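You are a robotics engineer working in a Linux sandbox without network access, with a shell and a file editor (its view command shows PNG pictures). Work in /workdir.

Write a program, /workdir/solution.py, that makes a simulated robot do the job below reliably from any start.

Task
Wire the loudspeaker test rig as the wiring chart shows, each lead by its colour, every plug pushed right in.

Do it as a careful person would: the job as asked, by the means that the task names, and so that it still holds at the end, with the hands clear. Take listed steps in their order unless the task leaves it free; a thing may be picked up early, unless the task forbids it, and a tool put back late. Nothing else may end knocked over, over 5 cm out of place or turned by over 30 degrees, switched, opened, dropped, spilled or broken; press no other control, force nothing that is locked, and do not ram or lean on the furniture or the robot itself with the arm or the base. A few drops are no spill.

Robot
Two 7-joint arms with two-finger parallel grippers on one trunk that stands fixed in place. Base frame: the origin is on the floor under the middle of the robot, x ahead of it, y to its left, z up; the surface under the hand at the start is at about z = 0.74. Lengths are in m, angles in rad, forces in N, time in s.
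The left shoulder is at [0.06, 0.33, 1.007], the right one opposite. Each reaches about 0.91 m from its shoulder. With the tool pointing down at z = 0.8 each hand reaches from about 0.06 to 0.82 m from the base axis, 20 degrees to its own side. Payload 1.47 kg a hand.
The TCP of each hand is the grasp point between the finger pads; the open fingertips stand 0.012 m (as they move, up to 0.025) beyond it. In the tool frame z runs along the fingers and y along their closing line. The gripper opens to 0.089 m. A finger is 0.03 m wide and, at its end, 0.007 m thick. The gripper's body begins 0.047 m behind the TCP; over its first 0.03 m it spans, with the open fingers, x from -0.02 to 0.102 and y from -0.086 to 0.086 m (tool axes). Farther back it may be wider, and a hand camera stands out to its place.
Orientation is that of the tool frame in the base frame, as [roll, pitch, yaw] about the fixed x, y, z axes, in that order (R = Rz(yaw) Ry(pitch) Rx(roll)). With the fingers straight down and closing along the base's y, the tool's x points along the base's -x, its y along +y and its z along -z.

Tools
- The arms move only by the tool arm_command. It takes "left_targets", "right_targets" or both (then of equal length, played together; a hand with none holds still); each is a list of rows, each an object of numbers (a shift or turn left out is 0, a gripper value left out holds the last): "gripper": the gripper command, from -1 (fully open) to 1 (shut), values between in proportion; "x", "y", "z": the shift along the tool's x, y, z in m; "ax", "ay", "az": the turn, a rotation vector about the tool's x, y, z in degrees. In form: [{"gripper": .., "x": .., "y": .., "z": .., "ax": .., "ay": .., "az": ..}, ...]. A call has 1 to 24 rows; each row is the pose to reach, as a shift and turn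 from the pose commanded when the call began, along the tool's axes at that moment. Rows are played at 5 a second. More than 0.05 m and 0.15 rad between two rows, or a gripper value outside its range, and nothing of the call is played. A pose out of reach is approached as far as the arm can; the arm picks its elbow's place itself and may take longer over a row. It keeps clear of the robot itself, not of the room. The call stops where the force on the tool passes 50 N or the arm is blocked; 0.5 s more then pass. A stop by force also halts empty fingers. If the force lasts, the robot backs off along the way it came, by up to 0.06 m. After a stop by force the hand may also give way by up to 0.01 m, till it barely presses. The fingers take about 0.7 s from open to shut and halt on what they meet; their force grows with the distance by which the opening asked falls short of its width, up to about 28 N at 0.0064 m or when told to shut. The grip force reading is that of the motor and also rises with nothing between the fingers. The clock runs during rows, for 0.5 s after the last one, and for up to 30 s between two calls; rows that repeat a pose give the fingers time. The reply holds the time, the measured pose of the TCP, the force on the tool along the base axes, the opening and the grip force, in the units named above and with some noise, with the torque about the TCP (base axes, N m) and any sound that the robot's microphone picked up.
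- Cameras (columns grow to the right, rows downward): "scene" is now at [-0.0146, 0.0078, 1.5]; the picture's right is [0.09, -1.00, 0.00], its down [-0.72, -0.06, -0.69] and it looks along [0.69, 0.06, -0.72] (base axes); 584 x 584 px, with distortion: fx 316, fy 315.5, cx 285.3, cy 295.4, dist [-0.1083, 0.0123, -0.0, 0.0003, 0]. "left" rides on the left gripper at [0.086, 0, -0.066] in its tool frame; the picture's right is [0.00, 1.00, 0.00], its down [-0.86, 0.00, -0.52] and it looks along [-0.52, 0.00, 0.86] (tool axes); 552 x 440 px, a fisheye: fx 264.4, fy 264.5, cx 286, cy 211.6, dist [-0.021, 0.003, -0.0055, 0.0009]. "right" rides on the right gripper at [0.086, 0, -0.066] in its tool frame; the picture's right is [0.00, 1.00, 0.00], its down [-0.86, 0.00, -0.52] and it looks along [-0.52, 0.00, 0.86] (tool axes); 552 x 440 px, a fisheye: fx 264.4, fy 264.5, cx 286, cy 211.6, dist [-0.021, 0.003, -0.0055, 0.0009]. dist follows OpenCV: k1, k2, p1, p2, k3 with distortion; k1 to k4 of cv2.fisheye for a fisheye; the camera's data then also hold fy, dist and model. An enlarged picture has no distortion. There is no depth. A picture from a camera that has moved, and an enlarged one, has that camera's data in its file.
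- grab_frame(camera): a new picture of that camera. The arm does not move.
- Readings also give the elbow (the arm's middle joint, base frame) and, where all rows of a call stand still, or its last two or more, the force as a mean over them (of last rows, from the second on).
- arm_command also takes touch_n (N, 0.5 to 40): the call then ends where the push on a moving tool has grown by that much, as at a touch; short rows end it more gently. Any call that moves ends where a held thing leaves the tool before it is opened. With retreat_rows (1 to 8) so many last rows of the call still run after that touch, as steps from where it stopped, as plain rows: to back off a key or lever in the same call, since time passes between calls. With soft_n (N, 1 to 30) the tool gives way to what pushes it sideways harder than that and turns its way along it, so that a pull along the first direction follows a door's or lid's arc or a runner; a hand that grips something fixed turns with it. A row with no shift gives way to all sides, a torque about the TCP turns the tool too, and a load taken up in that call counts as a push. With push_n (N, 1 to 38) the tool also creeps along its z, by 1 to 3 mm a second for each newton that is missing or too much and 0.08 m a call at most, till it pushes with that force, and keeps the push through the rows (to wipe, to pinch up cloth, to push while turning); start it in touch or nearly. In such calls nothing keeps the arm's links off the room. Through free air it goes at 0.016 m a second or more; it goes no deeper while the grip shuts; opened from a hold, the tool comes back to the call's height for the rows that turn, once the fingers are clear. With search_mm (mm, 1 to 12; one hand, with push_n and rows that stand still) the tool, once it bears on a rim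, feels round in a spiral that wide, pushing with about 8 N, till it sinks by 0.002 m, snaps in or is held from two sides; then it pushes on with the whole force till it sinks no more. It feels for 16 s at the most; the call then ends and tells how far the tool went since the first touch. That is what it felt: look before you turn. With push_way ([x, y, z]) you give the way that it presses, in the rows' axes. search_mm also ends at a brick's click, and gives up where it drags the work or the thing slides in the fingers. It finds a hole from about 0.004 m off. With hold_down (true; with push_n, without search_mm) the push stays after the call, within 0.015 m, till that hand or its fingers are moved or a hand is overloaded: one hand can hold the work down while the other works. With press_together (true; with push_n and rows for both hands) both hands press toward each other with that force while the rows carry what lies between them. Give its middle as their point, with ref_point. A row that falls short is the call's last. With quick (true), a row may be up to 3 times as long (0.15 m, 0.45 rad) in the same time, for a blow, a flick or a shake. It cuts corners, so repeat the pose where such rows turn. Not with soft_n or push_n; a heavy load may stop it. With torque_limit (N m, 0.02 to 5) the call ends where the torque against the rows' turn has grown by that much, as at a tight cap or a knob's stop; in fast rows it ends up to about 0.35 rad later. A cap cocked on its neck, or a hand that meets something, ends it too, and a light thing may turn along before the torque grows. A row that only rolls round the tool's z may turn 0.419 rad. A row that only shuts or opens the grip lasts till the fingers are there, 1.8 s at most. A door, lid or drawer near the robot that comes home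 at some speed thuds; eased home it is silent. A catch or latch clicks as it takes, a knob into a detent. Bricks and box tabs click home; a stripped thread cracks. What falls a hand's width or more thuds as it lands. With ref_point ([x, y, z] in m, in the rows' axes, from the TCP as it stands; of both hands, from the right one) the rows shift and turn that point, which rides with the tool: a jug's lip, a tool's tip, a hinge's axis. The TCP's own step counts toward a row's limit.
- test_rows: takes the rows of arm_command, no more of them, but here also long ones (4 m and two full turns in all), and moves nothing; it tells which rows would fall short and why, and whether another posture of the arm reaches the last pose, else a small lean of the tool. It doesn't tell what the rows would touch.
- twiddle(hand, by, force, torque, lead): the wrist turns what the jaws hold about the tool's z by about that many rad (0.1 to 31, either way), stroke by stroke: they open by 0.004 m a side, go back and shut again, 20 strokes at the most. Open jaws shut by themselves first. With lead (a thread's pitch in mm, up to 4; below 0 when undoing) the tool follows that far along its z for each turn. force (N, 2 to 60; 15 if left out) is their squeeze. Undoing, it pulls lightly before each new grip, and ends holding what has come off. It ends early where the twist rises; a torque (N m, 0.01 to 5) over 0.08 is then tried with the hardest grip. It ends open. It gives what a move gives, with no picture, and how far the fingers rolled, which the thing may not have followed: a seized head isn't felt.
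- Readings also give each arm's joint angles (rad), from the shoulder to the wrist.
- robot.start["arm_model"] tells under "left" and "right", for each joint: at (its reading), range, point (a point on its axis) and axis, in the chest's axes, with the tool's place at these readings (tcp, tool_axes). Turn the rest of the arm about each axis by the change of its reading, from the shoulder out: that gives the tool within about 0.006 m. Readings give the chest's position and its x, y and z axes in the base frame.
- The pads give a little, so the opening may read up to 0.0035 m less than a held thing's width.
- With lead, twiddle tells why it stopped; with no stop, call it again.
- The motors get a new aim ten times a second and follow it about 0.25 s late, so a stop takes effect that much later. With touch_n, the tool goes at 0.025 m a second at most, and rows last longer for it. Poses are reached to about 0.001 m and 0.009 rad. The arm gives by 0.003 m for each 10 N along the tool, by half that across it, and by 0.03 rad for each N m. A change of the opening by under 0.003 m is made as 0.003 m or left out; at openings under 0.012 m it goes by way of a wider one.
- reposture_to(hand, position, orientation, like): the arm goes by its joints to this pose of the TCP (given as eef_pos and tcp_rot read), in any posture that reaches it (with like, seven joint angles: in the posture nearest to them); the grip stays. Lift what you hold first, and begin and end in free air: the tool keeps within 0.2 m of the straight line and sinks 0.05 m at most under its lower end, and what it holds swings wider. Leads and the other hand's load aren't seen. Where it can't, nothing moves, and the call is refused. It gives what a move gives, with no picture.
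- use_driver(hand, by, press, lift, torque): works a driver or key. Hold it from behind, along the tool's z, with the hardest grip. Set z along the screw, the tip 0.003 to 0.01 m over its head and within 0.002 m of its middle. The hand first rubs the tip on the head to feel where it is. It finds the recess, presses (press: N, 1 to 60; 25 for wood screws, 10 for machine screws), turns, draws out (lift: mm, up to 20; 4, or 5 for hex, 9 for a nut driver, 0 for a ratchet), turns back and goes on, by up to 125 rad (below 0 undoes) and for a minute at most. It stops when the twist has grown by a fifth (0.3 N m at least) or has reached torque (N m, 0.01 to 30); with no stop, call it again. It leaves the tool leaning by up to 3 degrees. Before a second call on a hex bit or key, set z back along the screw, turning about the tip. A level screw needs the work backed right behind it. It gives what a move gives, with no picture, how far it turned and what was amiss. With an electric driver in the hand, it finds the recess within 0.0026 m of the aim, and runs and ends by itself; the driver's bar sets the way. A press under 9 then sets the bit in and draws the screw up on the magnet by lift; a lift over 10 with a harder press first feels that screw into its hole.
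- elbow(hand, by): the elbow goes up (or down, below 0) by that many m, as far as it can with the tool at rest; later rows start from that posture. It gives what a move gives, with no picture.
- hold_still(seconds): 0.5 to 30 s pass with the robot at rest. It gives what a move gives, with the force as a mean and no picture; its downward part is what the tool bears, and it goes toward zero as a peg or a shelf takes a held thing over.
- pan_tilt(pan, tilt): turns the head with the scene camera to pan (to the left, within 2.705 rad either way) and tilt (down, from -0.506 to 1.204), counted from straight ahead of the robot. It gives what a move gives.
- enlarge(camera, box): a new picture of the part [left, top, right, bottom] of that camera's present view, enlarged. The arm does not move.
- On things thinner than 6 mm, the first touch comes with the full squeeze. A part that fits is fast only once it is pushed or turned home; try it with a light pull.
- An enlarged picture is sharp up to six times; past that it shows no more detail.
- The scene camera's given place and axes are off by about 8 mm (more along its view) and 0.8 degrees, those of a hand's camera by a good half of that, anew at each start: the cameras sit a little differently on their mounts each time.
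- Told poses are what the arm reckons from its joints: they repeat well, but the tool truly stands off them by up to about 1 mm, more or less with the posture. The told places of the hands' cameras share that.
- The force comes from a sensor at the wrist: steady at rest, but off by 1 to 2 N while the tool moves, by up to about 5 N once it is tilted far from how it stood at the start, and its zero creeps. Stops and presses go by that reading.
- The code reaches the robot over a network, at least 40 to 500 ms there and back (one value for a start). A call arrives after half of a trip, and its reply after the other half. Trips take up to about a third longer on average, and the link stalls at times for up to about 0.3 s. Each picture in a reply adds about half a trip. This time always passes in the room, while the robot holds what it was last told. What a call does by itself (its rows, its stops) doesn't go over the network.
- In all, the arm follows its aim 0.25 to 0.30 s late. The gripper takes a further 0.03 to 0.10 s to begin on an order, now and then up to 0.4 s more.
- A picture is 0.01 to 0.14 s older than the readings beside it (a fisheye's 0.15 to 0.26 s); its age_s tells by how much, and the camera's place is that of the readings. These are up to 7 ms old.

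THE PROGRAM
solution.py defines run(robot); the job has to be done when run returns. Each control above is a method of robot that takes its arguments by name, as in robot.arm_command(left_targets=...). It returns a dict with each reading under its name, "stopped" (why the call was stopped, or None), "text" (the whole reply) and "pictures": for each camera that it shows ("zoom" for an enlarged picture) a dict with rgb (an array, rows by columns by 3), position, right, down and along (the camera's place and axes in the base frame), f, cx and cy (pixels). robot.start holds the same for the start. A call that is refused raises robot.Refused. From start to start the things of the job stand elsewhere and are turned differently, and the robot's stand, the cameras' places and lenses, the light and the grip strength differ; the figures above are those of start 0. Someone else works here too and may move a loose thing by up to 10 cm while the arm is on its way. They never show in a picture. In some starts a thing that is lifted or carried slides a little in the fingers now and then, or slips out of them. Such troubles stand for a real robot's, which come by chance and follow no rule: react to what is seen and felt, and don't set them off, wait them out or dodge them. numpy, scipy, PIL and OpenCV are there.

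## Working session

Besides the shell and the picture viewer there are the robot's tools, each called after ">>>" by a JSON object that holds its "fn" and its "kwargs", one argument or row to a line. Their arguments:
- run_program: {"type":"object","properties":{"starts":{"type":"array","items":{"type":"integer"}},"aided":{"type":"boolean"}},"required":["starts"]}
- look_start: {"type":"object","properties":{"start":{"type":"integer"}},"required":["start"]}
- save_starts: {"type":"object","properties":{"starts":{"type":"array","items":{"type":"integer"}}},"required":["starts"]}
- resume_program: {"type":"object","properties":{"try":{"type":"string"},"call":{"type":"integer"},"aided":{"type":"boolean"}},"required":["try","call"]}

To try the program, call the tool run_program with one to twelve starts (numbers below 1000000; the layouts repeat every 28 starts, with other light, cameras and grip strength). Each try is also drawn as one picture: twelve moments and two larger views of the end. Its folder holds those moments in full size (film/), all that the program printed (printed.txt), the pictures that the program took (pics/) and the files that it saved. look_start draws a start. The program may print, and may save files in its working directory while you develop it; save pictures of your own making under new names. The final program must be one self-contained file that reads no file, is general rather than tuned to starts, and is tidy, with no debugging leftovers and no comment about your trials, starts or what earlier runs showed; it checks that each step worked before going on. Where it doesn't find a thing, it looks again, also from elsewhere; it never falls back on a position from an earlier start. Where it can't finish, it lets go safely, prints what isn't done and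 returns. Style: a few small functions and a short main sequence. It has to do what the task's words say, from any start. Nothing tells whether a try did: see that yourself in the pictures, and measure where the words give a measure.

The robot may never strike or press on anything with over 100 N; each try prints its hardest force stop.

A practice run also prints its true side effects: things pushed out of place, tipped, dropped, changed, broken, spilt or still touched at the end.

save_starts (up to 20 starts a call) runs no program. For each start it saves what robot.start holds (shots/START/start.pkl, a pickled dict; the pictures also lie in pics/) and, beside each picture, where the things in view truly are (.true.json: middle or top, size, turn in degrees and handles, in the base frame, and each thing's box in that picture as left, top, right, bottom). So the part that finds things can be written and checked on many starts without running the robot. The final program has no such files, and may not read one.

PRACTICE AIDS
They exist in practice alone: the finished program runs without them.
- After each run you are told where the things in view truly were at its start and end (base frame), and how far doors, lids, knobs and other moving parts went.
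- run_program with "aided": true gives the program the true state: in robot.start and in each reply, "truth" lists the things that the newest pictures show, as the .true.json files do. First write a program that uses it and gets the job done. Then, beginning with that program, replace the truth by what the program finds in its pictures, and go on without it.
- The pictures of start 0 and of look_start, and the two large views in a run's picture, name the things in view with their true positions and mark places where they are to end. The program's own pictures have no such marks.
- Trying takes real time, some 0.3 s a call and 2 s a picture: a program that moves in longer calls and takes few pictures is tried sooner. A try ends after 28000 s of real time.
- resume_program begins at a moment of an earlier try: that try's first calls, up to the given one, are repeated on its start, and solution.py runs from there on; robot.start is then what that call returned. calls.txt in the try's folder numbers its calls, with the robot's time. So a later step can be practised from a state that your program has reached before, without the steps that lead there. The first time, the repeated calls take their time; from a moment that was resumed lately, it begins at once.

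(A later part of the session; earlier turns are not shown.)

```bash
cd /workdir/dev; cat src/60_choose.py
```

```text
# ---------------------------------------------------------------- choosing the next plug and its way

Job = namedtuple('Job', 'colour plug socket tow')
Way = namedtuple('Way', 'home above grasp lifted towed halfway gate seat away risen end')


def nominal_hold(kind):
    """How a plug is meant to lie in the tool frame."""
    axis, below = np.array([-np.cos(LEAN), 0, np.sin(LEAN)]), np.array([np.sin(LEAN), 0, np.cos(LEAN)])
    return Plug([FINGER_HALF, 0, FINGER_END] + 0.033 * axis - (kind.radius - 0.0008) * below, axis)


def grasp_pose(kind, plug):
    return pose_with(nominal_hold(kind).front, plug.front, heading_of(-plug.axis), np.arcsin(-plug.axis[..., 2]) - LEAN)


def seat_pose(hold, socket, heading):
    """The pose at which a plug held like this is upright and right in."""
    return pose_with(hold.front, socket, heading, np.arccos(hold.axis[2]))


def wiring_way(rig, job, heading, bend):
    """From home down to a plug, with it into its socket, and home again."""
    kind = KINDS[job.colour]
    grasp = grasp_pose(kind, job.plug)
    seat = seat_pose(nominal_hold(kind), rig.sockets[job.socket], rig.home[3] + heading)
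    back, above = -level(seat[3]), shifted(grasp, 0.07 * UP)
    towed = shifted(above, job.tow)
    gate = shifted(seat, (kind.pin + 0.03) * UP + 0.035 * back)
    halfway = np.r_[(towed[:3] + gate[:3]) / 2 + 0.015 * UP, seat[3] + bend, 0.3]
    away = shifted(seat, 0.045 * back + 0.03 * UP)
    risen = np.r_[away[:3] + 0.04 * back + 0.08 * UP, away[3], 0.6]
    return Way(rig.home, above, grasp, above, towed, halfway, gate, seat, away, risen, rig.home)


def wiring_ways(rig, job):
    """The ways on which a job may be done, and what speaks against each."""
    choices = list(product(np.radians(np.arange(-45, 61, 15)), (-0.5, 0.3)))
    return [wiring_way(rig, job, *choice) for choice in choices], 0.3 * np.abs(choices)[:, 0]


def survey(arm, rig, u, tilt):
    """Pictures of the table and the boxes from a pose near home, to which the hand comes back."""
    if tilt:
        pose = rig.pose(u, 0.08, 0.23, 0, tilt)
        set_out(arm, rig, [[rig.home, pose]])
        arm.move(pose)
    front, back = (-0.16, 0.16) if tilt else (0.02, 0.33)
    pictures = [arm.look(rig.at([[u, front, -0.04], [u + 0.26, back, -0.04]]), 0) for u in (-0.09, 0.12, 0.33)]
    dump('survey', pictures=pictures, origin=rig.origin, heading=rig.heading)  # DEV
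    if tilt:
        arm.move(rig.home)
    return pictures


def loose_plugs(pictures, rig, colour, count, known=()):
    """Up to `count` plugs that lie behind the boxes, or else on them or before them."""
    found = list(known)
    for v, w, depth in (0.205, -0.038, 0.3), (0.008, 0.008, 0.1), (-0.095, -0.038, 0.1):
        if len(found) < count:
            for score, plug in peaks(*spot_plugs(pictures, colour, rig.at([0.245, v, w]), rig.axes, (0.68, depth)), 0.5):
                taken = [other.front for other in found] + [rig.sockets[i] for i in rig.filled]
                if all(np.linalg.norm((plug.front - place)[:2]) > 0.014 for place in taken):
                    found.append(plug)
                    log('  found', colour, round(float(score), 2), (rig.local(plug.front) * 1000).round()[:2], round(np.degrees(heading_of(plug.axis) - rig.heading)))  # DEV
    return found[:count]


class Table:
    """A map of the leads that lie behind the boxes, with one cell to the millimetre."""
    CORNER, SIZE = np.array([-90, 50]), np.array([680, 300])

    def __init__(self, pictures, rig, plugs):
        self.rig, self.plugs = rig, plugs
        spans = (np.arange(first, first + size) / 1000 for first, size in zip(self.CORNER, self.SIZE))
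        grid = plane(rig.at([0, 0, 0.003 - RIG_HEIGHT]), *rig.axes.T[:2], *spans)
        self.leads, self.covered = {}, {}
        for colour, own in plugs.items():
            seen = np.uint8(np.max([sample(features(p, colour)[..., 0], project(p, grid)) for p in pictures], 0) > 0.4)
            for plug in own:
                self.draw(seen, plug, KINDS[colour].pin, -0.045, 1, 7)
            for other in plugs.keys() - {colour}:
                for plug in plugs[other]:
                    self.draw(seen, plug, KINDS[other].pin, 0, 0, 3)
            pieces = cv2.connectedComponents(seen)[1]
            ends = {self.read(pieces, plug.front - 0.014 * plug.axis) for plug in own}
            self.leads[colour], self.covered[colour] = np.isin(pieces, list(ends - {0})), len(ends) > 1

    def cell(self, points):
        return np.clip(np.rint(self.rig.local(points)[..., :2] * 1000).astype(int) - self.CORNER, 0, self.SIZE - 1)

    def read(self, image, points):
        return image[tuple(self.cell(points).T[::-1])]

    def draw(self, image, plug, first, last, value, width):
        cv2.line(image, *self.cell(plug.front + np.outer([first, last], plug.axis)).tolist(), value, width)

    def room(self, colour):
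        """For each cell, how far the nearest other lead is."""
        others = sum((lead for other, lead in self.leads.items() if other != colour), np.zeros(self.SIZE[::-1]))
        return cv2.distanceTransform(np.uint8(others == 0), cv2.DIST_L2, 3).clip(0, 100) / 1000


def trailed(hold, poses, places):
    """Where a lead's other plug is dragged to while the held one goes through these poses; for many ways at once."""
    for leg in zip(poses, poses[1:]):
        for pose in between(*leg, 0.03, 0.4):
            anchors = pose[:, :3] + tool_axes(pose) @ (hold.front - STIFF_END * hold.axis)
            leash = np.sqrt(np.clip(LEASH ** 2 - (anchors[:, 2:] - places[:, 2:]) ** 2, 0, None))
            reach = (places - anchors) * [1, 1, 0]
            places = places - unit(reach) * np.clip(np.linalg.norm(reach, axis=1, keepdims=True) - leash, 0, None)
    return places


def awkwardness(arm, rig, kind, plugs):
    """How hard it would be to take each of these plugs."""
    q, miss = arm.chain.reach(grasp_pose(kind, plugs))
    near = nearness(arm, rig, q, miss)[:, 4:].max(1).clip(0, 3)
    return near + 80 * np.clip(-0.035 - rig.local(plugs.front)[:, 0], 0, None)


def towings(arm, rig, job, other, table, room):
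    """The job with the tows that best leave the lead's other plug where it can be taken, each with its cost."""
    kind, along, socket = KINDS[job.colour], unit(job.plug.axis * [1, 1, 0]), rig.sockets[job.socket]
    tows = np.array(list(product(np.arange(-0.08, 0.21, 0.04), (0, 0.04, 0.08, 0.14), (0, 0.08, 0.14, 0.2))))
    jobs = [job._replace(tow=tow) for tow in tows @ [along, rig.axes[:, 1], UP]]
    ways = Way(*np.array([joined(rig.home, wiring_way(rig, job, 0, 0))[1:] for job in jobs]).swapaxes(0, 1))
    poses = [ways.lifted, ways.towed, ways.halfway, ways.gate, shifted(ways.seat, (kind.pin + 0.022) * UP)]
    places = trailed(nominal_hold(kind), poses, np.tile(other.front, (len(jobs), 1)))
    outward, moved = (places - socket) * [1, 1, 0], np.linalg.norm(places - other.front, axis=1, keepdims=True)
    slack = np.clip(0.25 - np.linalg.norm(outward, axis=1, keepdims=True), 0, None)
    axes = unit(other.axis + 30 * moved * unit(outward))
    outcomes = [places + slack * other.axis, places + 0.1 * moved * other.axis, places - 0.1 * moved * rig.axes[:, 1]]
    costs = 3 * np.linalg.norm(tows, axis=1) + 15 * slack[:, 0] + 3 * (outward @ other.axis < 0)
    costs += sum(awkwardness(arm, rig, kind, Plug(place, axes)) for place in outcomes)
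    costs += 80 * np.clip(0.025 - table.read(room, places), 0, None)
    usable = np.flatnonzero(nearness(arm, rig, *arm.chain.reach(ways.towed))[:, 4:].max(1) < 1)
    NOW.setdefault('trail', {}).update({id(jobs[k].tow): (rig.local(places[k]) * 1000).round()[:2] for k in usable})  # DEV
    return [(costs[k], jobs[k]) for k in usable[np.argsort(costs[usable])[:3]]]


def possible_jobs(arm, rig, table, colour, sockets, failures):
    """The jobs that a lead offers, with their costs: half-done leads first, then those on top and in front."""
    plugs, room = sorted(table.plugs[colour], key=lambda plug: rig.local(plug.front)[0]), table.room(colour)
    for (k, plug), (n, socket) in product(enumerate(plugs), enumerate(sockets)):
        job = Job(colour, plug, socket, np.zeros(3))
        beside = plug.front + np.array([along * plug.axis + aside * np.cross(UP, plug.axis)
                                        for along, aside in product((-0.008, -0.018, -0.028), (-0.013, 0.013))])
        cost = 10 * len(sockets) + 30 * np.mean([rig.local(p.front)[1] for p in plugs]) + 8 * table.covered[colour]
        cost += 500 * np.clip(0.007 - table.read(room, beside).min(), 0, None)
        cost += 3 * failures[colour] + 2 * failures[colour, socket]
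        if len(plugs) < 2:
            yield cost + 10 * (len(sockets) - 1), job
        else:  # a lead whose ends change sides loops down over the sockets beside it
            yield from ((cost + 4 * (k != n) + more, job)
                        for more, job in towings(arm, rig, job, plugs[1 - k], table, room))


def choose(arm, rig, wiring, failures):
    """Look round, choose the next job and take up a posture for it."""
    empty = {colour: [socket for socket in sockets if socket not in rig.filled] for colour, sockets in wiring.items()}
    plugs, views = {colour: [] for colour, sockets in empty.items() if sockets}, []
    for u, tilt in (0, 0), (0.16, 0.4), (0.34, 0.4):
        if any(len(found) < len(empty[colour]) for colour, found in plugs.items()):
            views.append(survey(arm, rig, u, tilt))
            plugs = {colour: loose_plugs(views[-1], rig, colour, len(empty[colour]), found)
                     for colour, found in plugs.items()}
    table = Table(views[0], rig, plugs)
    jobs = sorted((job for colour in plugs for job in possible_jobs(arm, rig, table, colour, empty[colour], failures)),
                  key=lambda job: job[0])
    log('  covered', [c for c in plugs if table.covered[c]], 'jobs', [(round(c, 1), j.colour[0], round(rig.local(j.plug.front)[0] * 1000), j.socket) for c, j in jobs[:10]])  # DEV
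    for first in range(0, len(jobs), 4):
        options = [(job, way, cost + more) for cost, job in jobs[first:first + 4]
                   for way, more in zip(*wiring_ways(rig, job))]
        some, ways, costs = zip(*options)
        with suppress(Trouble):
            return some[set_out(arm, rig, ways, np.array(costs))]
    raise Trouble('no plug was found within reach')
```

```bash
cd /workdir/dev; cat src/70_work.py
```

```text
# ---------------------------------------------------------------- wiring

def locate(arm, rig, colour, guess):
    """Look at a plug closely from two places; gives it as it truly lies."""
    above, middle = shifted(grasp_pose(KINDS[colour], guess), 0.07 * UP), guess.front - guess.axis * BARREL / 2
    side = level(above[3] + np.pi / 2)
    side *= np.sign(side @ (rig.home[:3] - middle))
    pictures, window = [], middle + 0.045 * np.array(list(product((-1, 1), (-1, 1), (0,))))
    for pose in shifted(above, 0.06 * side + 0.03 * UP), above:
        arm.move(pose)
        pictures.append(arm.look(window, 0))
    found = [peak for height in (0.007, 0.015, 0.024, 0.036, 0.053) for peak in peaks(
        *spot_plugs(pictures, colour, np.r_[middle[:2], rig.origin[2] - RIG_HEIGHT + height], np.eye(3), (0.06, 0.06)), 0.1)[:1]]
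    found = [plug for _, plug in sorted(found, key=lambda peak: -peak[0])[:2]] + [guess]
    score, plug = max((fit_plug(pictures, colour, plug) for plug in found), key=lambda fit: fit[0])
    log('  located', round(score, 2), rig.local(plug.front) * 1000 + [0, 0, 46], 'head', round(np.degrees(heading_of(plug.axis) - rig.heading)), 'dip', round(np.degrees(np.arcsin(-plug.axis[2]))), 'moved', (plug.front - guess.front) * 1000)  # DEV
    dump('locate', pictures=pictures, colour=colour, plug=plug, guess=guess, origin=rig.origin, heading=rig.heading)  # DEV
    if score < 0.38:
        raise Trouble(f'the {colour} plug is not where it was')
    return plug


def pick(arm, rig, kind, plug):
    """Take a plug by its barrel; gives how it lies in the tool frame."""
    table = rig.origin[2] - RIG_HEIGHT - 0.0005
    if abs(plug.axis[2]) < 0.1 and plug.front[2] - plug.axis[2] * BARREL / 2 < table + kind.radius + 0.0025:
        plug = Plug(np.r_[plug.front[:2], table + kind.radius], level(heading_of(plug.axis)))
    grasp, gap = grasp_pose(kind, plug), 2 * kind.radius + 0.009
    arm.move(shifted(grasp, 0.04 * UP), shifted(grasp, 0.014 * UP), gap=gap)
    lowest = min((grasp[:3] + tool_axes(grasp) @ [x, 0, FINGER_END])[2] for x in (-FINGER_HALF, FINGER_HALF)) - table
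    for _ in range(3):
        touched = arm.feel((grasp[2] - arm.pose[2] - 0.003 * (lowest < 0.002)) * UP, 4)
        high = arm.pose[2] - grasp[2]
        log('  down', touched, 'high', round(high * 1000, 1), 'lowest', round(lowest * 1000, 1), arm.read('force'))  # DEV
        if high < 0.0015 + max(0, -lowest):
            break
        arm.grip(gap + 0.014)
        arm.shift(0.008 * UP)
        arm.grip(gap - 0.002)
    else:
        raise Trouble('something lies in the way of the fingers')
    if touched:
        arm.shift(0.001 * UP)
    arm.grip(0)
    log('  gripped', arm.read('finger_gap'), arm.read('finger_force'), arm.read('force'))  # DEV
    if not holding(arm, kind):
        raise Trouble('the fingers did not close on the plug')
    return Plug((plug.front - arm.pose[:3]) @ arm.axes * [1, 0, 1], unit(plug.axis @ arm.axes * [1, 0, 1]))


def holding(arm, kind):
    return -0.003 < arm.read('finger_gap') - 2 * kind.radius < 0.0015


def put_back(arm, kind, way):
    """Lay the held plug down where it was taken, by the way it came."""
    if arm.read('finger_gap') > 0.003:
        back = np.array([way.gate, way.halfway, way.towed, way.lifted])
        back = back[np.linalg.norm(wrap(back - arm.pose) * [1, 1, 1, 0.1, 0.1], axis=1).argmin():]
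        arm.shift(UP * max(0, back[0, 2] - arm.pose[2]), step=0.01)
        arm.move(*back, shifted(way.grasp, 0.025 * UP), step=0.03)
        arm.feel(-0.025 * UP, 4)
    arm.grip(2 * kind.radius + 0.009)


def aim(arm, rig, job, hold, heading):
    """Look at the held plug over its socket; gives how it is held and the socket's place."""
    kind, place = KINDS[job.colour], rig.sockets[job.socket]
    arm.move(shifted(seat_pose(hold, place, heading), (kind.pin + 0.022) * UP), step=0.02)
    picture = arm.look([arm.at(hold.front - 0.04 * hold.axis), place], 16)
    score, seen = fit_held(arm, picture, job.colour, hold)
    ring = find_socket(picture, place, 0.002, 0.0075, 0.0002)
    log('  aim', round(score, 2), (seen.front * 1000).round(1), 'lean', round(np.degrees(np.arcsin(seen.axis[2])), 1), 'moved', ((seen.front - hold.front) * 1000).round(1), 'ring', round(float(NOW['ring']), 2), None if ring is None else ((ring - place) * 1000).round(1)[:2], arm.read('finger_gap'))  # DEV
    dump('aim', pictures=[picture], colour=job.colour, hold=hold, seen=seen, tcp=arm.pose[:3], axes=arm.axes, socket=place, ring=ring)  # DEV
    if score < 0.55 or not holding(arm, kind):
        raise Trouble(f'the {job.colour} plug has slipped in the fingers')
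    return seen, place if ring is None else ring


def approach(arm, kind, hold, place, heading):
    """Lead the pin to the hole along the line of sight, on which its place is least sure; gives the force at rest."""
    tip = hold.front + (kind.pin - 0.6 * kind.pin_radius) * hold.axis
    pose = pose_with(tip, place, heading, np.arccos(hold.axis[2]))
    sight = tool_axes(pose) @ unit(tip - CAMERA_AT)
    arm.move(shifted(pose, -0.009 * sight), step=0.01)
    rest = arm.read('force')
    for along in np.arange(-0.004, 0.0061, 0.002):
        arm.nudge(place + along * sight - arm.at(tip))
        log('   sight', round(along * 1000), ((arm.at(tip) - place - along * sight) * 1000).round(1), (arm.read('force') - rest).round(1))  # DEV
        if np.linalg.norm(arm.read('force') - rest) > 1.2:
            break
    return rest


def press(arm, rest, lowest, most):
    """Push down in steps, giving way sideways, to a height or a force; tells whether the plug snapped in."""
    snapped = False
    for _ in range(20):
        force = arm.read('force') - rest
        if arm.pose[2] < lowest or force[2] > most:
            break
        snapped |= arm.nudge(force * [0.0005, 0.0005, 0] - np.clip((most - force[2]) / 4000, 0.003, 0.005) * UP)
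        log('   press', round((arm.pose[2] - lowest) * 1000, 1), (arm.read('force') - rest).round(1), snapped)  # DEV
    return snapped


def let_go(arm, rest, gap):
    arm.nudge(0.0006 * (arm.read('force') - rest))
    arm.grip(gap)


def insert(arm, rig, job, hold, heading):
    """Push the held plug into its socket as far as it goes easily and let go; gives the place of its front."""
    kind = KINDS[job.colour]
    for _ in range(3):
        hold, place = aim(arm, rig, job, hold, heading)
        rest = approach(arm, kind, hold, place, heading)
        seated, touched = seat_pose(hold, place, heading)[2], arm.pose[2]
        snapped = press(arm, rest, seated + 0.002, 11)
        proud = arm.pose[2] - seated
        log('  enter touch', round((seated + kind.pin - touched) * 1000, 1), 'depth', round((kind.pin - proud) * 1000, 1), snapped, (arm.read('force') - rest).round(1))  # DEV
        if snapped or kind.pin - proud + touched - arm.pose[2] > 0.0065:
            let_go(arm, rest, 0.021)
            return place + max(proud, 0) * UP
        dump('rim', pictures=[arm.look([arm.at(hold.front - 0.04 * hold.axis), place], 16)], colour=job.colour, hold=hold, seen=hold, tcp=arm.pose[:3], axes=arm.axes, socket=place, ring=place)  # DEV
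        arm.shift(0.015 * UP, step=0.005)
    raise Trouble(f'the {job.colour} plug did not enter its socket')


def push_home(arm, rig, job, front, heading):
    """Take a standing plug by its relief and push firmly on the barrel's end; gives how proud it then stands."""
    kind = KINDS[job.colour]
    hold = nominal_hold(kind)
    hold = Plug(hold.front + (BARREL - 0.003) * hold.axis - [0, 0, 0.005], hold.axis)
    for lift in np.arange(0.003, kind.pin + 0.005, 0.006):
        arm.move(seat_pose(hold, front + lift * UP, heading), gap=0.021, step=0.015)
        rest = arm.read('force')
        arm.grip(0)
        log('   relief', round(lift * 1000), arm.read('finger_gap'), (arm.read('force') - rest).round(1))  # DEV
        if arm.read('finger_gap') < 0.0095:
            break
        arm.grip(0.021)
    seated, gap = seat_pose(hold, np.r_[front[:2], rig.origin[2]], heading)[2], arm.read('finger_gap')
    snapped = gap > 0.0045 and press(arm, rest, seated - 0.007, 32)
    force, proud = (arm.read('force') - rest)[2], arm.pose[2] - seated
    log('  shoulder', snapped, gap, round(proud * 1000, 1), (arm.read('force') - rest).round(1))  # DEV
    let_go(arm, rest, 0.021)
    return proud if force > 25 else None


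def plug_in(arm, rig, job):
    """Take the job's plug to its socket, from home and back there."""
    kind, job = KINDS[job.colour], job._replace(plug=locate(arm, rig, job.colour, job.plug))
    ways, costs = wiring_ways(rig, job)
    way = ways[set_out(arm, rig, [way[1:] for way in ways], costs, may_swing=False, leeway=1.6)]
    log('  way heading', round(np.degrees(way.seat[3] - rig.home[3])), 'bend', round(way.halfway[3] - way.seat[3], 1))  # DEV
    try:
        hold = pick(arm, rig, kind, job.plug)
        arm.move(way.lifted, way.towed, way.halfway, way.gate, step=0.03)
        front = insert(arm, rig, job, hold, way.seat[3])
    except Trouble as trouble:
        log('NOTE', trouble, arm.read('finger_gap'))  # DEV
        front = rig.sockets[job.socket] + kind.pin / 2 * UP
        if arm.read('finger_gap') > 0.003 or np.linalg.norm(arm.pose[:3] - front) > 0.05:
            put_back(arm, kind, way)
            raise
        arm.grip(0.021)
    proud = push_home(arm, rig, job, front, way.seat[3])
    arm.move(way.away, step=0.02)
    standing(arm.look([rig.sockets[job.socket], rig.sockets[job.socket] + 0.05 * UP], 16), job.colour, np.r_[front[:2], rig.origin[2]])  # DEV
    log('  truth', [round(t['centre'][2] * 1000 - (798 if kind.pin < 0.02 else 790), 1) for t in NOW['truth'] or [] if t['name'].startswith(job.colour + ' plug') and np.linalg.norm((t['centre'] - front)[:2]) < 0.015])  # DEV
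    arm.move(way.risen, way.end)
    if proud is None:
        raise Trouble(f'the {job.colour} plug does not stand in its socket')
    rig.filled.add(job.socket)


def wire(arm, rig, wiring):
    failures = Counter()
    while len(rig.filled) < len(SOCKET_U) and failures['all'] < 8:
        job = None
        try:
            job = choose(arm, rig, wiring, failures)
            log('>>', job.colour, (rig.local(job.plug.front) * 1000).round()[:2], 'socket', job.socket, 'tow', (job.tow @ rig.axes * 1000).round(), 'trail', NOW.get('trail', {}).get(id(job.tow)) if job.tow.any() or len([s for s in wiring[job.colour] if s not in rig.filled]) > 1 else '')  # DEV
            plug_in(arm, rig, job)
        except Trouble as trouble:
            log('TROUBLE', trouble)  # DEV
            failures.update(['all'] + ([job.colour, (job.colour, job.socket)] if job else []))
        go_home(arm, rig)
        NOW['hook']()  # DEV


def run(robot):
    robot = Spy(robot)  # DEV
    rig = find_rig(robot)
    NOW['near'] = lambda arm: nearness(arm, rig, arm.read('joint angles')[None]).max().round(1)  # DEV
    NOW['hook'] = lambda: None  # DEV
    left, right = Arm(robot, 'left'), Arm(robot, 'right')
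    arm, idle = (right, left) if rig.heading < -0.4 else (left, right)
    park(idle, rig)
    go_home(arm, rig)
    calibrate(arm, rig)
    wiring = read_chart(arm, rig)
    log(wiring, 'STATE', arm.side, arm.mount_error.tolist(), arm.cast.tolist(), rig.origin.tolist(), rig.heading, rig.chart[0].tolist())  # DEV
    wire(arm, rig, wiring)
    log('END', sorted(rig.filled))  # DEV
    for u in 0.12, 0.33:  # DEV
        with suppress(Trouble):  # DEV
            set_out(arm, rig, [[rig.home, rig.pose(u, 0.17, 0.14, 0, 0.9)]]); arm.move(rig.pose(u, 0.17, 0.14, 0, 0.9))  # DEV
            dump('end', pictures=[arm.look(rig.at([[u - 0.15, 0, 0], [u + 0.15, 0, 0.12]]), 0)]); arm.move(rig.home)  # DEV
```

```bash
cd /workdir/dev; cat devhead.py; cat sum.py; cat t15.py; cat t16.py; cat e7.py; ls; ls ../runs | tail -40; nproc
```

```text
import pickle, time, os
np.set_printoptions(precision=4, suppress=True, linewidth=200)
_log = open('log.txt', 'w') if __name__ != 'sol' else None
_dump = []
NOW = {}
def log(*a):
    print('[%s #%s c%.0f]' % (NOW.get('t'), NOW.get('n'), time.process_time()), *a, file=_log, flush=True)
def dump(tag, **kw):
    if _log is None: return
    def slim(v):
        if isinstance(v, dict): return {k: (cv2.imencode('.png', x)[1] if k == 'rgb' else slim(x)) for k, x in v.items() if k not in ('maps',)}
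        if isinstance(v, list): return [slim(x) for x in v]
        if hasattr(v, '_asdict'): return dict(v._asdict())
        return v
    _dump.append(1)
    pickle.dump(slim(dict(kw, t=NOW.get('t'), truth=NOW.get('truth'))), open('d%03d_%s.pkl' % (len(_dump), tag), 'wb'))
class Spy:
    def __init__(s, robot): s._r = robot; NOW['n'] = 0
    def __getattr__(s, name):
        f = getattr(s._r, name)
        if name in ('start', 'Refused'): return f
        def call(**kw):
            NOW['n'] += 1
            r = f(**kw)
            NOW['t'] = r.get('time_s', NOW.get('t')); NOW['truth'] = r.get('truth')
            odd = {k: v for k, v in r.items() if v is not None and not k.startswith(('left_', 'right_', 'chest', 'head', 'time', 'text', 'truth', 'pictures', 'taken', 'left joints', 'right joints', 'hardest', 'stops so far'))}
            odd = {k: str(v)[:90] for k, v in odd.items() if 'as was asked' not in str(v) and k != 'heard' or k == 'heard' and v != 'snap'}
            if odd and name not in ('enlarge', 'grab_frame'): log('   !', name, odd)
            return r
        return call
import sys,re,glob
for f in sorted(glob.glob('/workdir/runs/'+sys.argv[1]+'/log.txt')):
    print('==',f.split('/')[-2]); line=''
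    for l in open(f):
        m=re.match(r'\[(\S+) #(\d+) c\d+\]\s*(.*)',l)
        if not m: continue
        t,n,s=m.groups(); w=s.replace('[ ','[').split(); g=lambda x:re.sub(r'\s+',' ',x).replace('[ ','[').replace(' ]',']')
        if s.startswith('>>'): print(line); line=f'#{n} '+g(s[3:]).replace('.','').replace('socket ','s').replace(' tow [0 0 0]','').replace(' trail ','>').replace('-0 ','0 ').rstrip('>')
        elif s.startswith('located'): line+=' L'+w[1]+' h'+w[w.index('head')+1]+' d'+w[w.index('dip')+1]
        elif s.startswith('way heading'): line+=' H'+w[2]
        elif s.startswith('down') and abs(float(w[3]))>1: line+=' DOWN'+w[3]
        elif s.startswith('aim'): line+=' | a'+w[1]+' l'+w[w.index('lean')+1]+' r'+w[w.index('ring')+1]
        elif s.startswith('enter'): line+=' e'+w[2]+'/'+w[4]+w[5][0]
        elif s.startswith('pushed'): line+=' P'+w[1][0]+w[2]+'/'+g(s).split()[-1].strip(']')
        elif s.startswith('standing'): line+=' S'+w[2]+'/'+w[3]
        elif s.startswith('shoulder'): line+=' SH'+w[1][0]+w[3]+'/'+g(s).split()[-1].strip(']')
        elif s.startswith('truth'): line+=' T'+s[6:].strip('[]')
        elif s.startswith('relief') and w[1]!='3': line+=' R'+w[1]
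        elif s.startswith('TROUBLE') or s.startswith('END') or s.startswith('NOTE'): line+=f' #{n} '+s[:90]
        elif s.startswith('!') and 'as much as' not in s and 'snap' not in s: line+=f' #{n}'+s[13:110]
        elif s.startswith('move') and (float(w[-1])>0.8 or float(w[-3])>0.25): line+=f' #{n}(near {w[-1]} dq {w[-3]})'
    print(line)
from t_plan import *
from t4 import load,files,cast_of
import sol,sys
V='-v' in sys.argv; NOW['near']=lambda a:0
sol.log=(lambda *a:print(*a) if 'covered' in a[0] else None) if V else (lambda *a:None)
W={'green':[1,5],'white':[0,2],'yellow':[3,9],'purple':[4,6],'red':[8,11],'blue':[7,10]}
for a in [x for x in sys.argv[1:] if x[0]!='-']:
    n=int(a.split('start')[1])%28
    if a.startswith('010'):
        d=load(files(f'{a}/d*home.pkl')[0]); rig=Rig(d['origin'],d['heading']); cast=cast_of(d['pictures'][3],rig); P=[dict(p,cast=cast) for p in d['pictures'][:3]]
    else:
        d=load(files(f'{a}/d*survey.pkl')[0]); rig=Rig(d['origin'],d['heading']); P=d['pictures']
    rig.chart=np.array([0.0,0.30,-0.046]),0.45
    f=Fake(n); arm=Arm(f,'right' if n in(0,18) else 'left'); go_home(arm,rig)
    sol.survey=lambda *a:P
    keep=sol.loose_plugs; cache={}
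    def lp(p,r,c,k,known=()):
        if c not in cache: cache[c]=keep(p,r,c,k)
        return cache[c]
    sol.loose_plugs=lp
    print('==',a)
    for k in range(6):
        t=time.time()
        try: job=choose(arm,rig,W,Counter())
        except Trouble as e: print(e); break
        print('  ',job.colour,(rig.local(job.plug.front)*1000).round()[:2],'s',job.socket,'tow',(job.tow@rig.axes*1000).round(),'trail',NOW['trail'].get(id(job.tow)),'cost %.1f'%NOW['cost'][0],'%.0fs'%(time.time()-t))
        rig.filled|=set(W[job.colour])
    sol.loose_plugs=keep
from t4 import *
import sys
def fit2(axes,tcp,picture,colour,guess):
    image = features(picture, colour)
    def plugs(x):
        slide, aside, lean, skew = x[:, :1], x[:, 1:2], x[:, 2] + np.arcsin(guess.axis[2]), x[:,3]
        axis = unit(np.column_stack([-np.cos(lean), skew, np.sin(lean)]))
        back = (guess.front + (slide - 0.02) * guess.axis) * [1, 0, 1] + aside * [0, 1, 0]
        return back + axis * 0.02, axis
    def score(x):
        front, axis = plugs(x)
        seen = upright_score(picture, image, KINDS[colour], tcp + front @ axes.T, axis @ axes.T, 'pin')
        return seen - 0.02 * np.log1p(np.sum(np.square(x / [0.003, 0.001, 0.06,0.03]), 1))
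    grid = np.array(list(product(np.arange(-0.01, 0.01, 0.0005), (-0.0008, 0, 0.0008), np.arange(-0.4, 0.4, 0.015),np.arange(-.15,.16,.0375))))
    s=np.concatenate([score(g) for g in np.array_split(grid,4)])
    x, best = max((climb(score, g, [0.0003, 0.0004, 0.008,0.01], 5) for g in grid[np.argsort(-s)[:3]]),key=lambda f:f[1])
    front, axis = plugs(x[None])
    step, parts = outline_steps(picture, image[..., 1:], KINDS[colour], tcp + front @ axes.T, axis @ axes.T, 0.00035)
    e=np.linalg.norm(step,axis=2); e/=e+.25
    return best, Plug(front[0], axis[0]),x,e[0,parts=='pin'].mean(),e[0,parts=='front'].mean()
if __name__=='__main__':
  ims=[]
  for f in files(sys.argv[1]):
    d=load(f); p=d['pictures'][0]; t=time.time()
    s,pl,x,pin,fr=fit2(d['axes'],d['tcp'],p,d['colour'],Plug(**d['hold']))
    k=KINDS[d['colour']]; dt=(pl.front+k.pin*pl.axis-d['seen']['front']-k.pin*d['seen']['axis'])*1000
    if np.abs(dt).max()>.7 or s<.66 or abs(x[3])>.03 or abs(x[2])>.06:
        print(f.split('/')[-2][4:],round(d['t']),d['colour'],'%.2f pin %.2f front %.2f'%(s,pin,fr),(x[:2]*1000).round(1),np.degrees(x[2:]).round(1),'tip moved',dt.round(1),'%.1fs'%(time.time()-t))
        im=np.uint8(255*(p['rgb']/255)**0.75); draw(p,d['colour'],Plug(d['tcp']+d['axes']@pl.front,d['axes']@pl.axis),im); im=im[20:420,170:380].copy(); cv2.putText(im,f.split('/')[-2][9:]+' %d'%d['t'],(5,25),0,.7,(255,255,0),2); ims.append(im)
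  cam.save('../view/a.png',mont(ims[:16],8))
def run(robot):
    robot = Spy(robot)
    arm = Arm.__new__(Arm); arm.robot, arm.side, arm.reading = robot, 'left', robot.start
    h = arm.pose[3]; H = turn(h * UP)
    front = np.array([-0.0177, -0.0006, 0.0252]); f0 = arm.at(front)
    F0 = arm.read('force')
    def show(tag):
        print(tag, 'df', ((arm.at(front) - f0) @ H * 1000 + [0, 0, 4]).round(1), 'F', ((arm.read('force') - F0) @ H).round(1), arm.read('finger_gap'), arm.reading.get('heard'))
    def step(v, n=2):
        F = arm.read('force') - F0
        arm.play([shifted(arm.pose, 0.0005 * F * [1, 1, 0] - v * UP)] * n)
    step(0.009, 3); step(0.003); step(0.003); show('in')
    arm.grip(0.02); show('open')
    arm.shift(0.0275 * UP + 0.006 * level(h), step=0.01); show('up')
    arm.grip(0); show('shut')
    for k in range(14):
        step(0.003); show(f'loop {k}')
        if k == 3: cv2.imwrite('a.png', robot.enlarge(camera='left', box=[200, 100, 370, 270])['pictures']['zoom']['rgb'][..., ::-1])
        if arm.reading.get('heard'): break
    arm.grip(0.02); show('open')
    arm.shift(-0.022 * UP - 0.006 * level(h), step=0.01); show('down')
    arm.grip(0); show('shut')
    for k in range(10):
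        step(0.004); show(f'loop {k}')
        if (arm.at(front) - f0)[2] < -0.020: break
ba0.py
base.py
build.py
cam.py
dd.py
devhead.py
e1.py
e2.py
e3.py
e4.py
e5.py
e6.py
e7.py
kin.py
mont.py
o.py
old
reach.py
rigs.pkl
sol.py
src
sum.py
t1.py
t10.py
t11.py
t12.py
t13.py
t14.py
t15.py
t16.py
t2.py
t3.py
t4.py
t5.py
t6.py
t7.py
t8.py
t9.py
t_chart0.py
t_job.py
t_plan.py
t_rig.py
tri.py
tt.sh
002_start1
004_start1
005_start1
006_start1
007_start1
008_start1
008_start10
008_start3
009_start1
010_start0
010_start1
010_start12
010_start15
010_start20
010_start8
011_start10
011_start3
011_start5
012_start3
013_start3
014_start3
015_start3
016_start3
017_start1
017_start10
017_start15
017_start3
017_start5
017_start8
018_start11
018_start12
018_start13
018_start20
018_start23
018_start3
018_start4
018_start5
018_start8
018_start9
2
```

```bash
cd /workdir/dev; python3 sum.py '018_start[59]'; python3 sum.py '018_start1[123]'; python3 sum.py '018_start20'; cat t_plan.py; cat t4.py | head -40; cat t12.py; cat t11.py
```

```text
== 018_start5
 #2(near 1.8 dq 0.0)
#27 white [-25 130] s0 tow [-78 64 0]>[236 140] L0.7 h-178 d2 H-30 | a0.72 l12.4 r0.96 e4.9/13.4F SHT-2.0/35.6 S-0.4/0.52 T0.0
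#68 white [222 134] s2 L0.7 h15 d3 H-15 DOWN2.5 DOWN2.9 DOWN3.2 #86 NOTE something lies in the way of the fingers 0.0187 #90 TROUBLE something lies in the way of the fingers
#96 white [229 134] s2 L0.67 h16 d4 H-15 | a0.64 l13.8 r0.91 e5.0/12.1F SHT-1.9/37.2 S-0.2/0.58 T0.0
#139 green [105 114] s1 tow [-118 163 0]>[277 128] L0.69 h174 d0 H-15 | a0.67 l12.6 r0.97 e4.4/9.2F SHT-1.7/32.8 S-1.0/0.55 T0.0
#181 green [285 141] s5 L0.57 h38 d8 H-15 | a0.78 l12.0 r0.97 e2.0/10.2F SHT-1.6/32.3 S-1.2/0.59 T0.0
#222 red [81 177] s8>[480 174] L0.7 h180 d0 H0 | a0.84 l11.7 r0.62 e3.1/20.7F SHT-1.5/32.1 S-1.0/0.78 T0.0
#271 yellow [21 207] s3>[345 174] L0.72 h-180 d0 H-15 | a0.76 l12.0 r0.91 e1.9/9.6F SHT-1.8/35.5 S-1.0/0.62 T0.0
#313 yellow [339 171] s9 L0.66 h34 d-1 H15 | a0.65 l12.2 r0.93 e3.3/11.2F SHT-1.6/35.5 S0.0/0.74 T0.0
#360 blue [43 239] s7>[431 229] L0.69 h-180 d0 H0 | a0.83 l12.2 r0.57 e5.2/18.9F SHT-1.7/33.6 S-0.6/0.64 T0.0
#409 blue [406 213] s10 L0.69 h102 d-1 H15 | a0.76 l11.4 r0.78 e3.8/25.1F SHT-1.6/35.3 S-0.6/0.72 T0.0
#461 purple [21 267] s4>[338 215] L0.66 h180 d0 H-15 | a0.71 l13.1 r0.93 e2.0/13.0T SHF-2.0/37.6 S-0.4/0.5 T
#503 purple [360 220] s6 L0.64 h66 d-1 H0 | a0.78 l12.3 r0.93 e2.6/11.2F SHT-1.5/35.3 S-1.0/0.54 T #547 TROUBLE no plug was found within reach #550 TROUBLE no plug was found within reach #553 TROUBLE no plug was found within reach #556 TROUBLE no plug was found within reach #559 TROUBLE no plug was found within reach #562 TROUBLE no plug was found within reach #565 TROUBLE no plug was found within reach #565 END [0, 1, 2, 3, 4, 5, 6, 7, 8, 9, 10]
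== 018_start9

#28 yellow [21 207] s3 tow [-40 40 80]>[316 198] L0.75 h-180 d-1 H-15 | a0.75 l11.9 r0.89 e4.3/11.5F SHT-1.1/35.9 S0.0/0.64 T0.0
#70 yellow [297 181] s9 L0.67 h35 d0 H15 | a0.64 l16.0 r0.93 e6.7/12.7F SHT-1.5/35.1 S-0.4/0.62 T0.0
#115 green [493 101] s5>[98 159] L0.58 h-2 d1 H15 | a0.76 l12.1 r0.97 e4.2/10.7F SHT-1.4/34.9 S-0.6/0.74 T0.0
#158 green [75 161] s1 L0.62 h151 d1 H-15 DOWN7.1 | a0.73 l12.1 r0.96 e4.5/10.6F SHT-1.3/39.2 S-0.2/0.71 T0.0
#202 white [-15 105] s0 tow [-40 80 80]>[245 123] L0.64 h-178 d2 H-15 | a0.76 l12.2 r0.94 e4.7/11.7F SHT-1.1/37.6 S-0.4/0.52 T0.0
#243 white [227 112] s2 L0.62 h10 d2 H-15 | a0.6 l6.3 r0.59 #260 {'stopped': 'stopped in row 2 (left hand): the held thing left the tool; the commanded pose is n #260 NOTE the left hand was stopped 0.0 SHF9.8/-0.2 S-1.6/0.33 T-2.0 #268 TROUBLE the white plug does not stand in its socket
#272 red [77 184] s8 tow [-39 88 0]>[424 159] L0.7 h172 d0 H0 | a0.83 l12.2 r0.69 e3.5/19.1F SHT-0.9/34.9 S-0.8/0.63 T0.0
#327 white [179 -42] s2 L0.19 h-112 d-26 #331 TROUBLE the white plug is not where it was
#341 blue [43 237] s7>[431 229] L0.7 h-180 d-1 H0 | a0.84 l11.7 r0.66 e4.5/21.7F SHT-0.9/34.4 S-0.6/0.67 T0.0
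#399 blue [404 213] s10 L0.7 h101 d0 H15 | a0.77 l11.7 r0.8 e6.7/21.5F SHT-1.2/33.4 S0.4/0.51 T0.0
#459 purple [21 267] s4>[338 215] L0.69 h180 d0 H-15 | a0.77 l11.1 r0.63 e4.3/12.4F SHT-0.3/34.5 S1.0/0.68 T
#501 purple [330 217] s6 L0.57 h77 d1 H0 | a0.76 l12.0 r0.97 e4.5/14.7F SHT-1.3/35.8 S-1.0/0.73 T #549 TROUBLE no plug was found within reach
#562 white [-83 -18] s2 L0.23 h-168 d23 #566 TROUBLE the white plug is not where it was #571 TROUBLE no plug was found within reach
#584 white [-83 -18] s2 L0.23 h-169 d23 #588 TROUBLE the white plug is not where it was
#603 white [-83 -18] s2 L0.23 h-167 d22 #607 TROUBLE the white plug is not where it was
#623 white [-83 -18] s2 L0.22 h-167 d21 #627 TROUBLE the white plug is not where it was #629 END [0, 1, 3, 4, 5, 6, 7, 8, 9, 10]
== 018_start11

#27 white [-15 108] s0 tow [-39 72 80]>[241 131] L0.67 h-176 d3 H-30 | a0.73 l12.5 r0.96 e6.3/12.9F SHT-0.9/32.9 S2.0/0.72 T2.0
#67 white [219 120] s2 L0.66 h10 d1 H-15 DOWN3.8 DOWN2.6 | a0.67 l13.1 r0.84 e2.2/14.0T SHF-1.3/35.1 S0.2/0.51 T0.0
#115 green [471 97] s5>[69 110] L0.58 h-2 d0 H15 | a0.78 l12.6 r0.97 e3.8/8.2F SHT-1.3/34.3 S-1.2/0.73 T0.0
#158 green [35 115] s1 L0.68 h178 d0 H-15 | a0.75 l12.8 r0.95 e4.2/10.2F SHT-1.4/35.3 S-0.8/0.6 T0.0
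#198 red [45 177] s8>[447 177] L0.68 h180 d0 H0 | a0.82 l11.6 r0.67 e6.3/30.7T SHF-1.2/34.4 S0.0/0.75 T0.0
#249 red [445 177] s11 L0.65 h53 d-1 H45 #259 {'left hand out of reach, approached as far as the arm can': 'row 9 (row 9: the arm is stretched #259(near 0.4 dq 0.49) #259 NOTE the left arm did not get there 0.014 #261(near 0.1 dq 1.09) #263 TROUBLE the left arm did not get there
== 018_start12

#29 white [25 121] s0 tow [0 140 140]>[238 138] L0.7 h-177 d2 H-30 | a0.74 l12.3 r0.95 e3.8/9.1F SHT-1.6/35. S-0.2/0.59 T0.0
#70 white [228 140] s2 L0.72 h23 d8 H-15 | a0.71 l12.3 r0.91 e0.6/8.2F SHT-1.4/32.3 S-1.4/0.71 T0.0
#111 green [105 113] s1 tow [-40 140 140]>[276 130] L0.69 h-180 d0 H-15 | a0.72 l12.6 r0.97 e4.5/13.4T SHF-1.4/34.8 S0.0/0.67 T0.0
#152 green [287 143] s5 L0.61 h41 d7 H-15 | a0.78 l12.6 r0.97 e0.6/7.5F SHT-1.2/36. S-2.4/0.74 T0.0
#194 red [97 165] s8 tow [40 0 0]>[502 180] L0.72 h-178 d-1 H15 | a0.84 l11.4 r0.87 e1.0/17.2F SHT-1.5/35.2 S0.2/0.66 T0.0
#244 yellow [21 207] s3>[345 174] L0.75 h-180 d-1 H-15 | a0.73 l12.4 r0.94 e2.7/12.5F SHT-1.6/38.6 S-1.0/0.62 T0.0
#287 yellow [337 169] s9 L0.68 h34 d-1 H15 | a0.77 l12.8 r0.83 e2.4/8.7F SHT-1.4/32.2 S-1.8/0.61 T0.0
#333 blue [-21 255] s7>[381 241] L0.71 h178 d-1 H0 | a0.83 l10.9 r0.9 e1.9/27.4T SHF-1.4/37.3 S-0.4/0.69 T0.0
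#384 blue [366 224] s10 L0.62 h110 d-1 H15 | a0.78 l11.9 r0.91 e4.1/19.5F SHT-1.5/33.6 S0.6/0.75 T0.0
#436 purple [141 252] s4>[356 199] L0.67 h-171 d-1 H-15 | a0.7 l13.0 r0.89 e0.2/13.2T SHF-1.3/35.4 S-1.2/0.71 T
#479 purple [375 203] s6 L0.66 h61 d0 H0 | a0.78 l13.5 r0.94 e2.8/14.3T SHF-1.4/35.6 S-1.0/0.65 T #523 TROUBLE no plug was found within reach #526 TROUBLE no plug was found within reach #529 TROUBLE no plug was found within reach #532 TROUBLE no plug was found within reach #535 TROUBLE no plug was found within reach #538 TROUBLE no plug was found within reach #541 TROUBLE no plug was found within reach #544 TROUBLE no plug was found within reach #544 END [0, 1, 2, 3, 4, 5, 6, 7, 8, 9, 10]
== 018_start13

#28 green [445 97] s5 tow [-40 0 0]>[40 118] L0.64 h-3 d0 H0 | a0.77 l12.3 r0.93 e3.2/11.5F SHT-1.7/33.6 S-1.4/0.71 T0.0
#72 green [-15 157] s1 L0.62 h143 d0 H-30 DOWN7.5 DOWN7.2 DOWN5.5 #90 NOTE something lies in the way of the fingers 0.0189 #94 TROUBLE something lies in the way of the fingers
#100 green [-17 159] s1 L0.63 h142 d0 H-30 | a0.77 l12.6 r0.81 e4.7/11.5F SHT-1.2/35.3 S-1.0/0.57 T0.0
#142 white [25 158] s0 tow [-39 48 80]>[244 126] L0.62 h167 d2 H-15 DOWN3.0 | a0.73 l11.9 r0.87 e4.4/9.5F SHT-1.6/37.7 S-1.4/0.63 T0.0
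#187 white [253 137] s2 L0.69 h39 d13 H-15 | a0.71 l12.6 r0.51 e3.2/13.8T SHF-1.5/33.1 S-0.6/0.49 T0.0
#227 red [457 177] s11>[235 126] L0.66 h0 d0 H15 | a0.79 l12.2 r0.84 e5.8/20.6F SHT-2.4/33.9 S-0.8/0.51 T0.0
#279 red [201 137] s8 L0.66 h150 d8 H0 | a0.84 l11.8 r0.54 e4.5/19.5F SHT-2.0/35.2 S-1.6/0.48 T0.0
#328 yellow [21 207] s3>[345 174] L0.73 h-180 d0 H-15 | a0.71 l12.1 r0.47 e4.5/11.2F SHT-1.3/36.5 S-0.6/0.59 T0.0
#369 yellow [337 171] s9 L0.65 h33 d-1 H15 | a0.75 l12.1 r0.78 e5.7/11.6F SHT-2.0/32.2 S-1.0/0.74 T0.0
#415 blue [127 228] s7>[433 229] L0.68 h-173 d0 H0 | a0.82 l11.5 r0.52 e6.1/21.7F SHT-1.6/32.6 S-0.4/0.68 T0.0
#464 blue [420 281] s10 L0.67 h83 d10 H15 DOWN2.9 DOWN2.8 DOWN1.7 #482 NOTE something lies in the way of the fingers 0.0212 #486 TROUBLE something lies in the way of the fingers
== 018_start20
 #15 {'the left forearm leant on something, up to 14 N': ''} #17 {'the left forearm leant on something, up to 13 N': ''}
#27 white [13 123] s0 tow [-40 80 80]>[245 124] L0.69 h-178 d3 H-30 | a0.73 l12.4 r0.97 e6.2/12.3F SHT-1.3/35.3 S4.2/0.46 T4.0
#67 white [225 114] s2 L0.66 h7 d1 H-15 | a0.72 l12.8 r0.93 e3.1/13.7T SHF-0.9/32.3 S-0.2/0.64 T0.0
#106 red [45 175] s8>[447 173] L0.69 h180 d0 H0 | a0.85 l11.8 r0.63 e3.1/19.4F SHT-1.0/37. S-0.2/0.77 T0.0
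#154 red [451 177] s11 L0.66 h50 d-1 H15 | a0.77 l11.3 r0.75 e2.7/20.4F SHT-1.4/33.4 S-0.4/0.76 T0.0
#205 yellow [21 207] s3>[345 174] L0.74 h180 d-1 H-15 | a0.77 l12.8 r0.93 e2.5/8.5F SHT-0.8/38.5 S0.2/0.53 T0.0
#246 yellow [337 169] s9 L0.65 h32 d-2 H15 | a0.72 l12.8 r0.9 e2.7/9.2F SHT-1.2/34.4 S0.0/0.63 T0.0
#291 blue [45 237] s7>[432 228] L0.68 h180 d0 H0 | a0.84 l12.0 r0.72 e4.1/20.3F SHT-1.1/36.9 S0.4/0.7 T0.0
#338 blue [406 213] s10 L0.7 h104 d0 H15 | a0.75 l12.0 r0.75 e4.8/19.3F SHT-1.0/33.1 S-0.6/0.55 T0.0
#387 purple [35 271] s4>[340 214] L0.64 h-180 d0 H-15 | a0.78 l12.3 r0.89 e2.5/13.4T SHF-0.8/32.3 S0.0/0.69 T
#427 purple [340 223] s6 L0.67 h78 d0 H0 | a0.78 l12.0 r0.96 e1.3/9.9F SHT-1.1/32.8 S-0.8/0.74 T
#468 green [513 136] s1 tow [-39 132 200]>[251 143] L0.65 h8 d-1 H-15 | a0.79 l13.0 r0.96 e3.1/12.1F SHT-1.4/33. S-1.4/0.56 T0.0
#507 green [227 147] s5 L0.57 h40 d5 H0 | a0.67 l16.8 r0.95 e3.6/12.3F SHT-1.9/32.1 S-0.2/0.74 T0.0 #546 END [0, 1, 2, 3, 4, 5, 6, 7, 8, 9, 10, 11]
import time,pickle,sys
from sol import *
import cam
R=pickle.load(open('rigs.pkl','rb'))
class Fake:
    Refused=KeyError
    def __init__(s,n): s.start=cam.start(n); s.r=dict(s.start); s.ch={h:Chain(s.start,h) for h in('left','right')}
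    def setq(s,h,q):
        t,M,P,A=s.ch[h].forward(q[None]); s.r=dict(s.r,stopped=None); s.r.update({h+'_eef_pos':t[0],h+'_tcp_rot':Rotation.from_matrix(M[0]).as_euler('xyz'),h+'_joint angles':q,h+'_elbow':P[0,3]}); return s.r
    def reposture_to(s,hand,position,orientation,like): return s.setq(hand,np.array(like))
    def arm_command(s,**kw):
        h='left' if 'left_targets' in kw else 'right'; p=np.array(s.r[h+'_eef_pos']); M=Rotation.from_euler('xyz',s.r[h+'_tcp_rot']).as_matrix(); q=np.array(s.r[h+'_joint angles'])[None]
        for r in kw[h+'_targets']:
            N=M@turn(np.radians([r['ax'],r['ay'],r['az']])); x,y,z=N.T
            q,_=s.ch[h].follow(q,np.r_[p+M@[r['x'],r['y'],r['z']],heading_of(np.cross(UP,y)),np.arctan2(x[2],-z[2])][None],4)
        return s.setq(h,q[0])
def rig_of(n): return Rig(R[n][0],np.radians(-45) if n in(0,18) else 0.)
if __name__=='__main__':
  import sol
  if len(sys.argv)>2: sol.log=lambda *a:None
  for n in eval(sys.argv[1]):
    f=Fake(n); rig=rig_of(n); L,Rr=Arm(f,'left'),Arm(f,'right')
    arm,idle=(Rr,L) if n in(0,18) else (L,Rr)
    try:
        park(idle,rig); go_home(arm,rig); out=[]
        for u, v, w, heading, tilt in [(0.10, 0.0, 0.09, -1.2, 0), (0.15, 0.05, 0.07, 0, 1.2),(0.32, 0.05, 0.07, 0, 1.2), (0.36, 0.0, 0.09, 1.2, 0)]:
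            changes = np.array(list(product([0, -0.4, 0.4, -0.8, 0.8], [1, 0.7, 0.3], [0, -0.08, 0.08])))
            ways = [[arm.pose, rig.pose(u + du, v, w, heading + turned, tilt * share), rig.home] for turned, share, du in changes]
            k=set_out(arm, rig, ways, np.abs(changes - [0, 1, 0]) @ [3, 5, 5], may_swing=False); arm.move(ways[k][1]); out.append(changes[k].tolist())
        print(n,'ok',idle.pose.round(2),out)
    except Trouble as e: print(n,e)
from dd import *
from sol import *
import cam,time
from mont import mont
def truth(things,col):
    T=[t for t in things if t['name'].startswith(col)]
    if not T: return []
    ends=np.array([t for t in T if 'lead' in t['name']][0]['corners']); out=[]
    for t in T:
        if 'plug' in t['name']:
            c=np.array(t['centre']); e=ends[np.argmin(np.linalg.norm(ends-c,axis=1))]; a=unit(c-e); L=t['size'][2]
            out.append(Plug(c+a*(0.038-L/2),a))
    return out
def cast_of(p,rig):
    g=plane(rig.at([0,0.1,-0.046]),*rig.axes.T[:2],np.arange(0,.4,.005),np.arange(0,.15,.005))
    c=np.median(sample(p['rgb'],project(p,g)).reshape(-1,3),0); return c/c.mean()
def draw(p,col,pl,im):
    pts,nr,parts=outline(KINDS[col],pl.front[None],pl.axis[None],p['position'])
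    for u in project(p,pts[0]): cv2.circle(im,tuple(np.rint(u*16).astype(int).tolist()),14,(255,0,255),-1,shift=4)
if __name__=='__main__':
  ims=[]
  for n in (0,1,8,12,15,20):
    d=load(files(f'010_start{n}/d*home.pkl')[0]); rig=Rig(d['origin'],d['heading']); cast=cast_of(d['pictures'][3],rig)
    P=[dict(p,cast=cast) for p in d['pictures'][:3]]
    print('start',n)
    for col in KINDS:
        t=time.time(); F=peaks(*spot_plugs(P,col,rig.at([0.235,0.17,-0.039]),rig.axes,(0.62,0.26)),0.15); T=truth(d['things'],col)
        print(' ',col.ljust(6),' '.join('%.2f(%s)'%(s,'%.0f'%(min(np.linalg.norm(p.front-q.front) for q in T)*1000) if T else '?') for s,p in F),end=' |')
        for f in files(f'010_start{n}/d*close.pkl'):
            C=[dict(p,cast=cast) for p in load(f)['pictures']]
            for s,pl in F[:2]:
                if C and all(within(p,pl.front,40) and within(p,pl.front-0.038*pl.axis,20) for p in C):
                    sc,q=fit_plug(C,col,pl); tr=min(T,key=lambda t:np.linalg.norm(t.front-q.front)) if T else q
                    print(' %.2f'%sc,((q.front-tr.front)*1000).round(1),'z%.1f'%(q.front[2]*1000-740),'dip%.0f'%np.degrees(-q.axis[2]),end='')
                    im=C[1]['rgb'].copy(); draw(C[1],col,q,im); u=project(C[1],q.front-0.012*q.axis); ims.append(cv2.getRectSubPix(im,(160,260),tuple(u)))
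        print()
  cam.save('../view/a.png',mont(ims,10))
from t4 import *
import sys
# ortho of survey dumps: cols w run:index ...
ims=[]
for a in sys.argv[3:]:
  r,ks=a.split(':')
  for k in ks.split(','):
    d=load(files(f'{r}/d*survey.pkl')[int(k)]); rig=Rig(d['origin'],d['heading'])
    g=plane(rig.at([0,0,float(sys.argv[2])]),*rig.axes.T[:2],np.arange(-.09,.59,.0011),np.arange(.33,-.11,-.0011))
    im=np.zeros(g.shape,np.uint8)
    for p in d['pictures'][::2]+d['pictures'][1:2]:
        m=within(p,g,2); im[m]=sample(p['rgb'],project(p,g))[m]
    im=np.uint8(255*(im/255)**0.75)
    cv2.putText(im,r[4:]+' %s t%.0f'%(k,d['t']),(5,25),0,.8,(255,255,0),2); ims.append(im)
cam.save('../view/a.png',mont(ims,int(sys.argv[1])))
from t4 import *
import sys
# usage: cols scale run:tag:t0:t1 ...
ims=[]
for a in sys.argv[3:]:
    r,tag,t0,t1=a.split(':')
    for f in files(f'{r}/d*_{tag}.pkl'):
        d=load(f)
        if not float(t0)<=d['t']<=float(t1): continue
        for p in d['pictures'][-1:] if tag!='survey' else d['pictures']:
            im=np.uint8(255*(p['rgb']/255)**0.75)
            if 'seen' in d: s=d['seen']; draw(p,d['colour'],Plug(d['tcp']+d['axes']@s['front'],d['axes']@s['axis']),im)
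            if 'plug' in d: draw(p,d['colour'],Plug(**d['plug']),im)
            if 'height' in d: draw(p,d['colour'],Plug(d['socket']+d['height']*UP,-UP),im)
            cv2.putText(im,r[4:]+' '+f.split('/')[-1][5:-4]+' %.0f'%d['t'],(5,25),0,0.8,(255,255,0),2); ims.append(im)
cam.save('../view/a.png',mont(ims,int(sys.argv[1]),float(sys.argv[2])))
```

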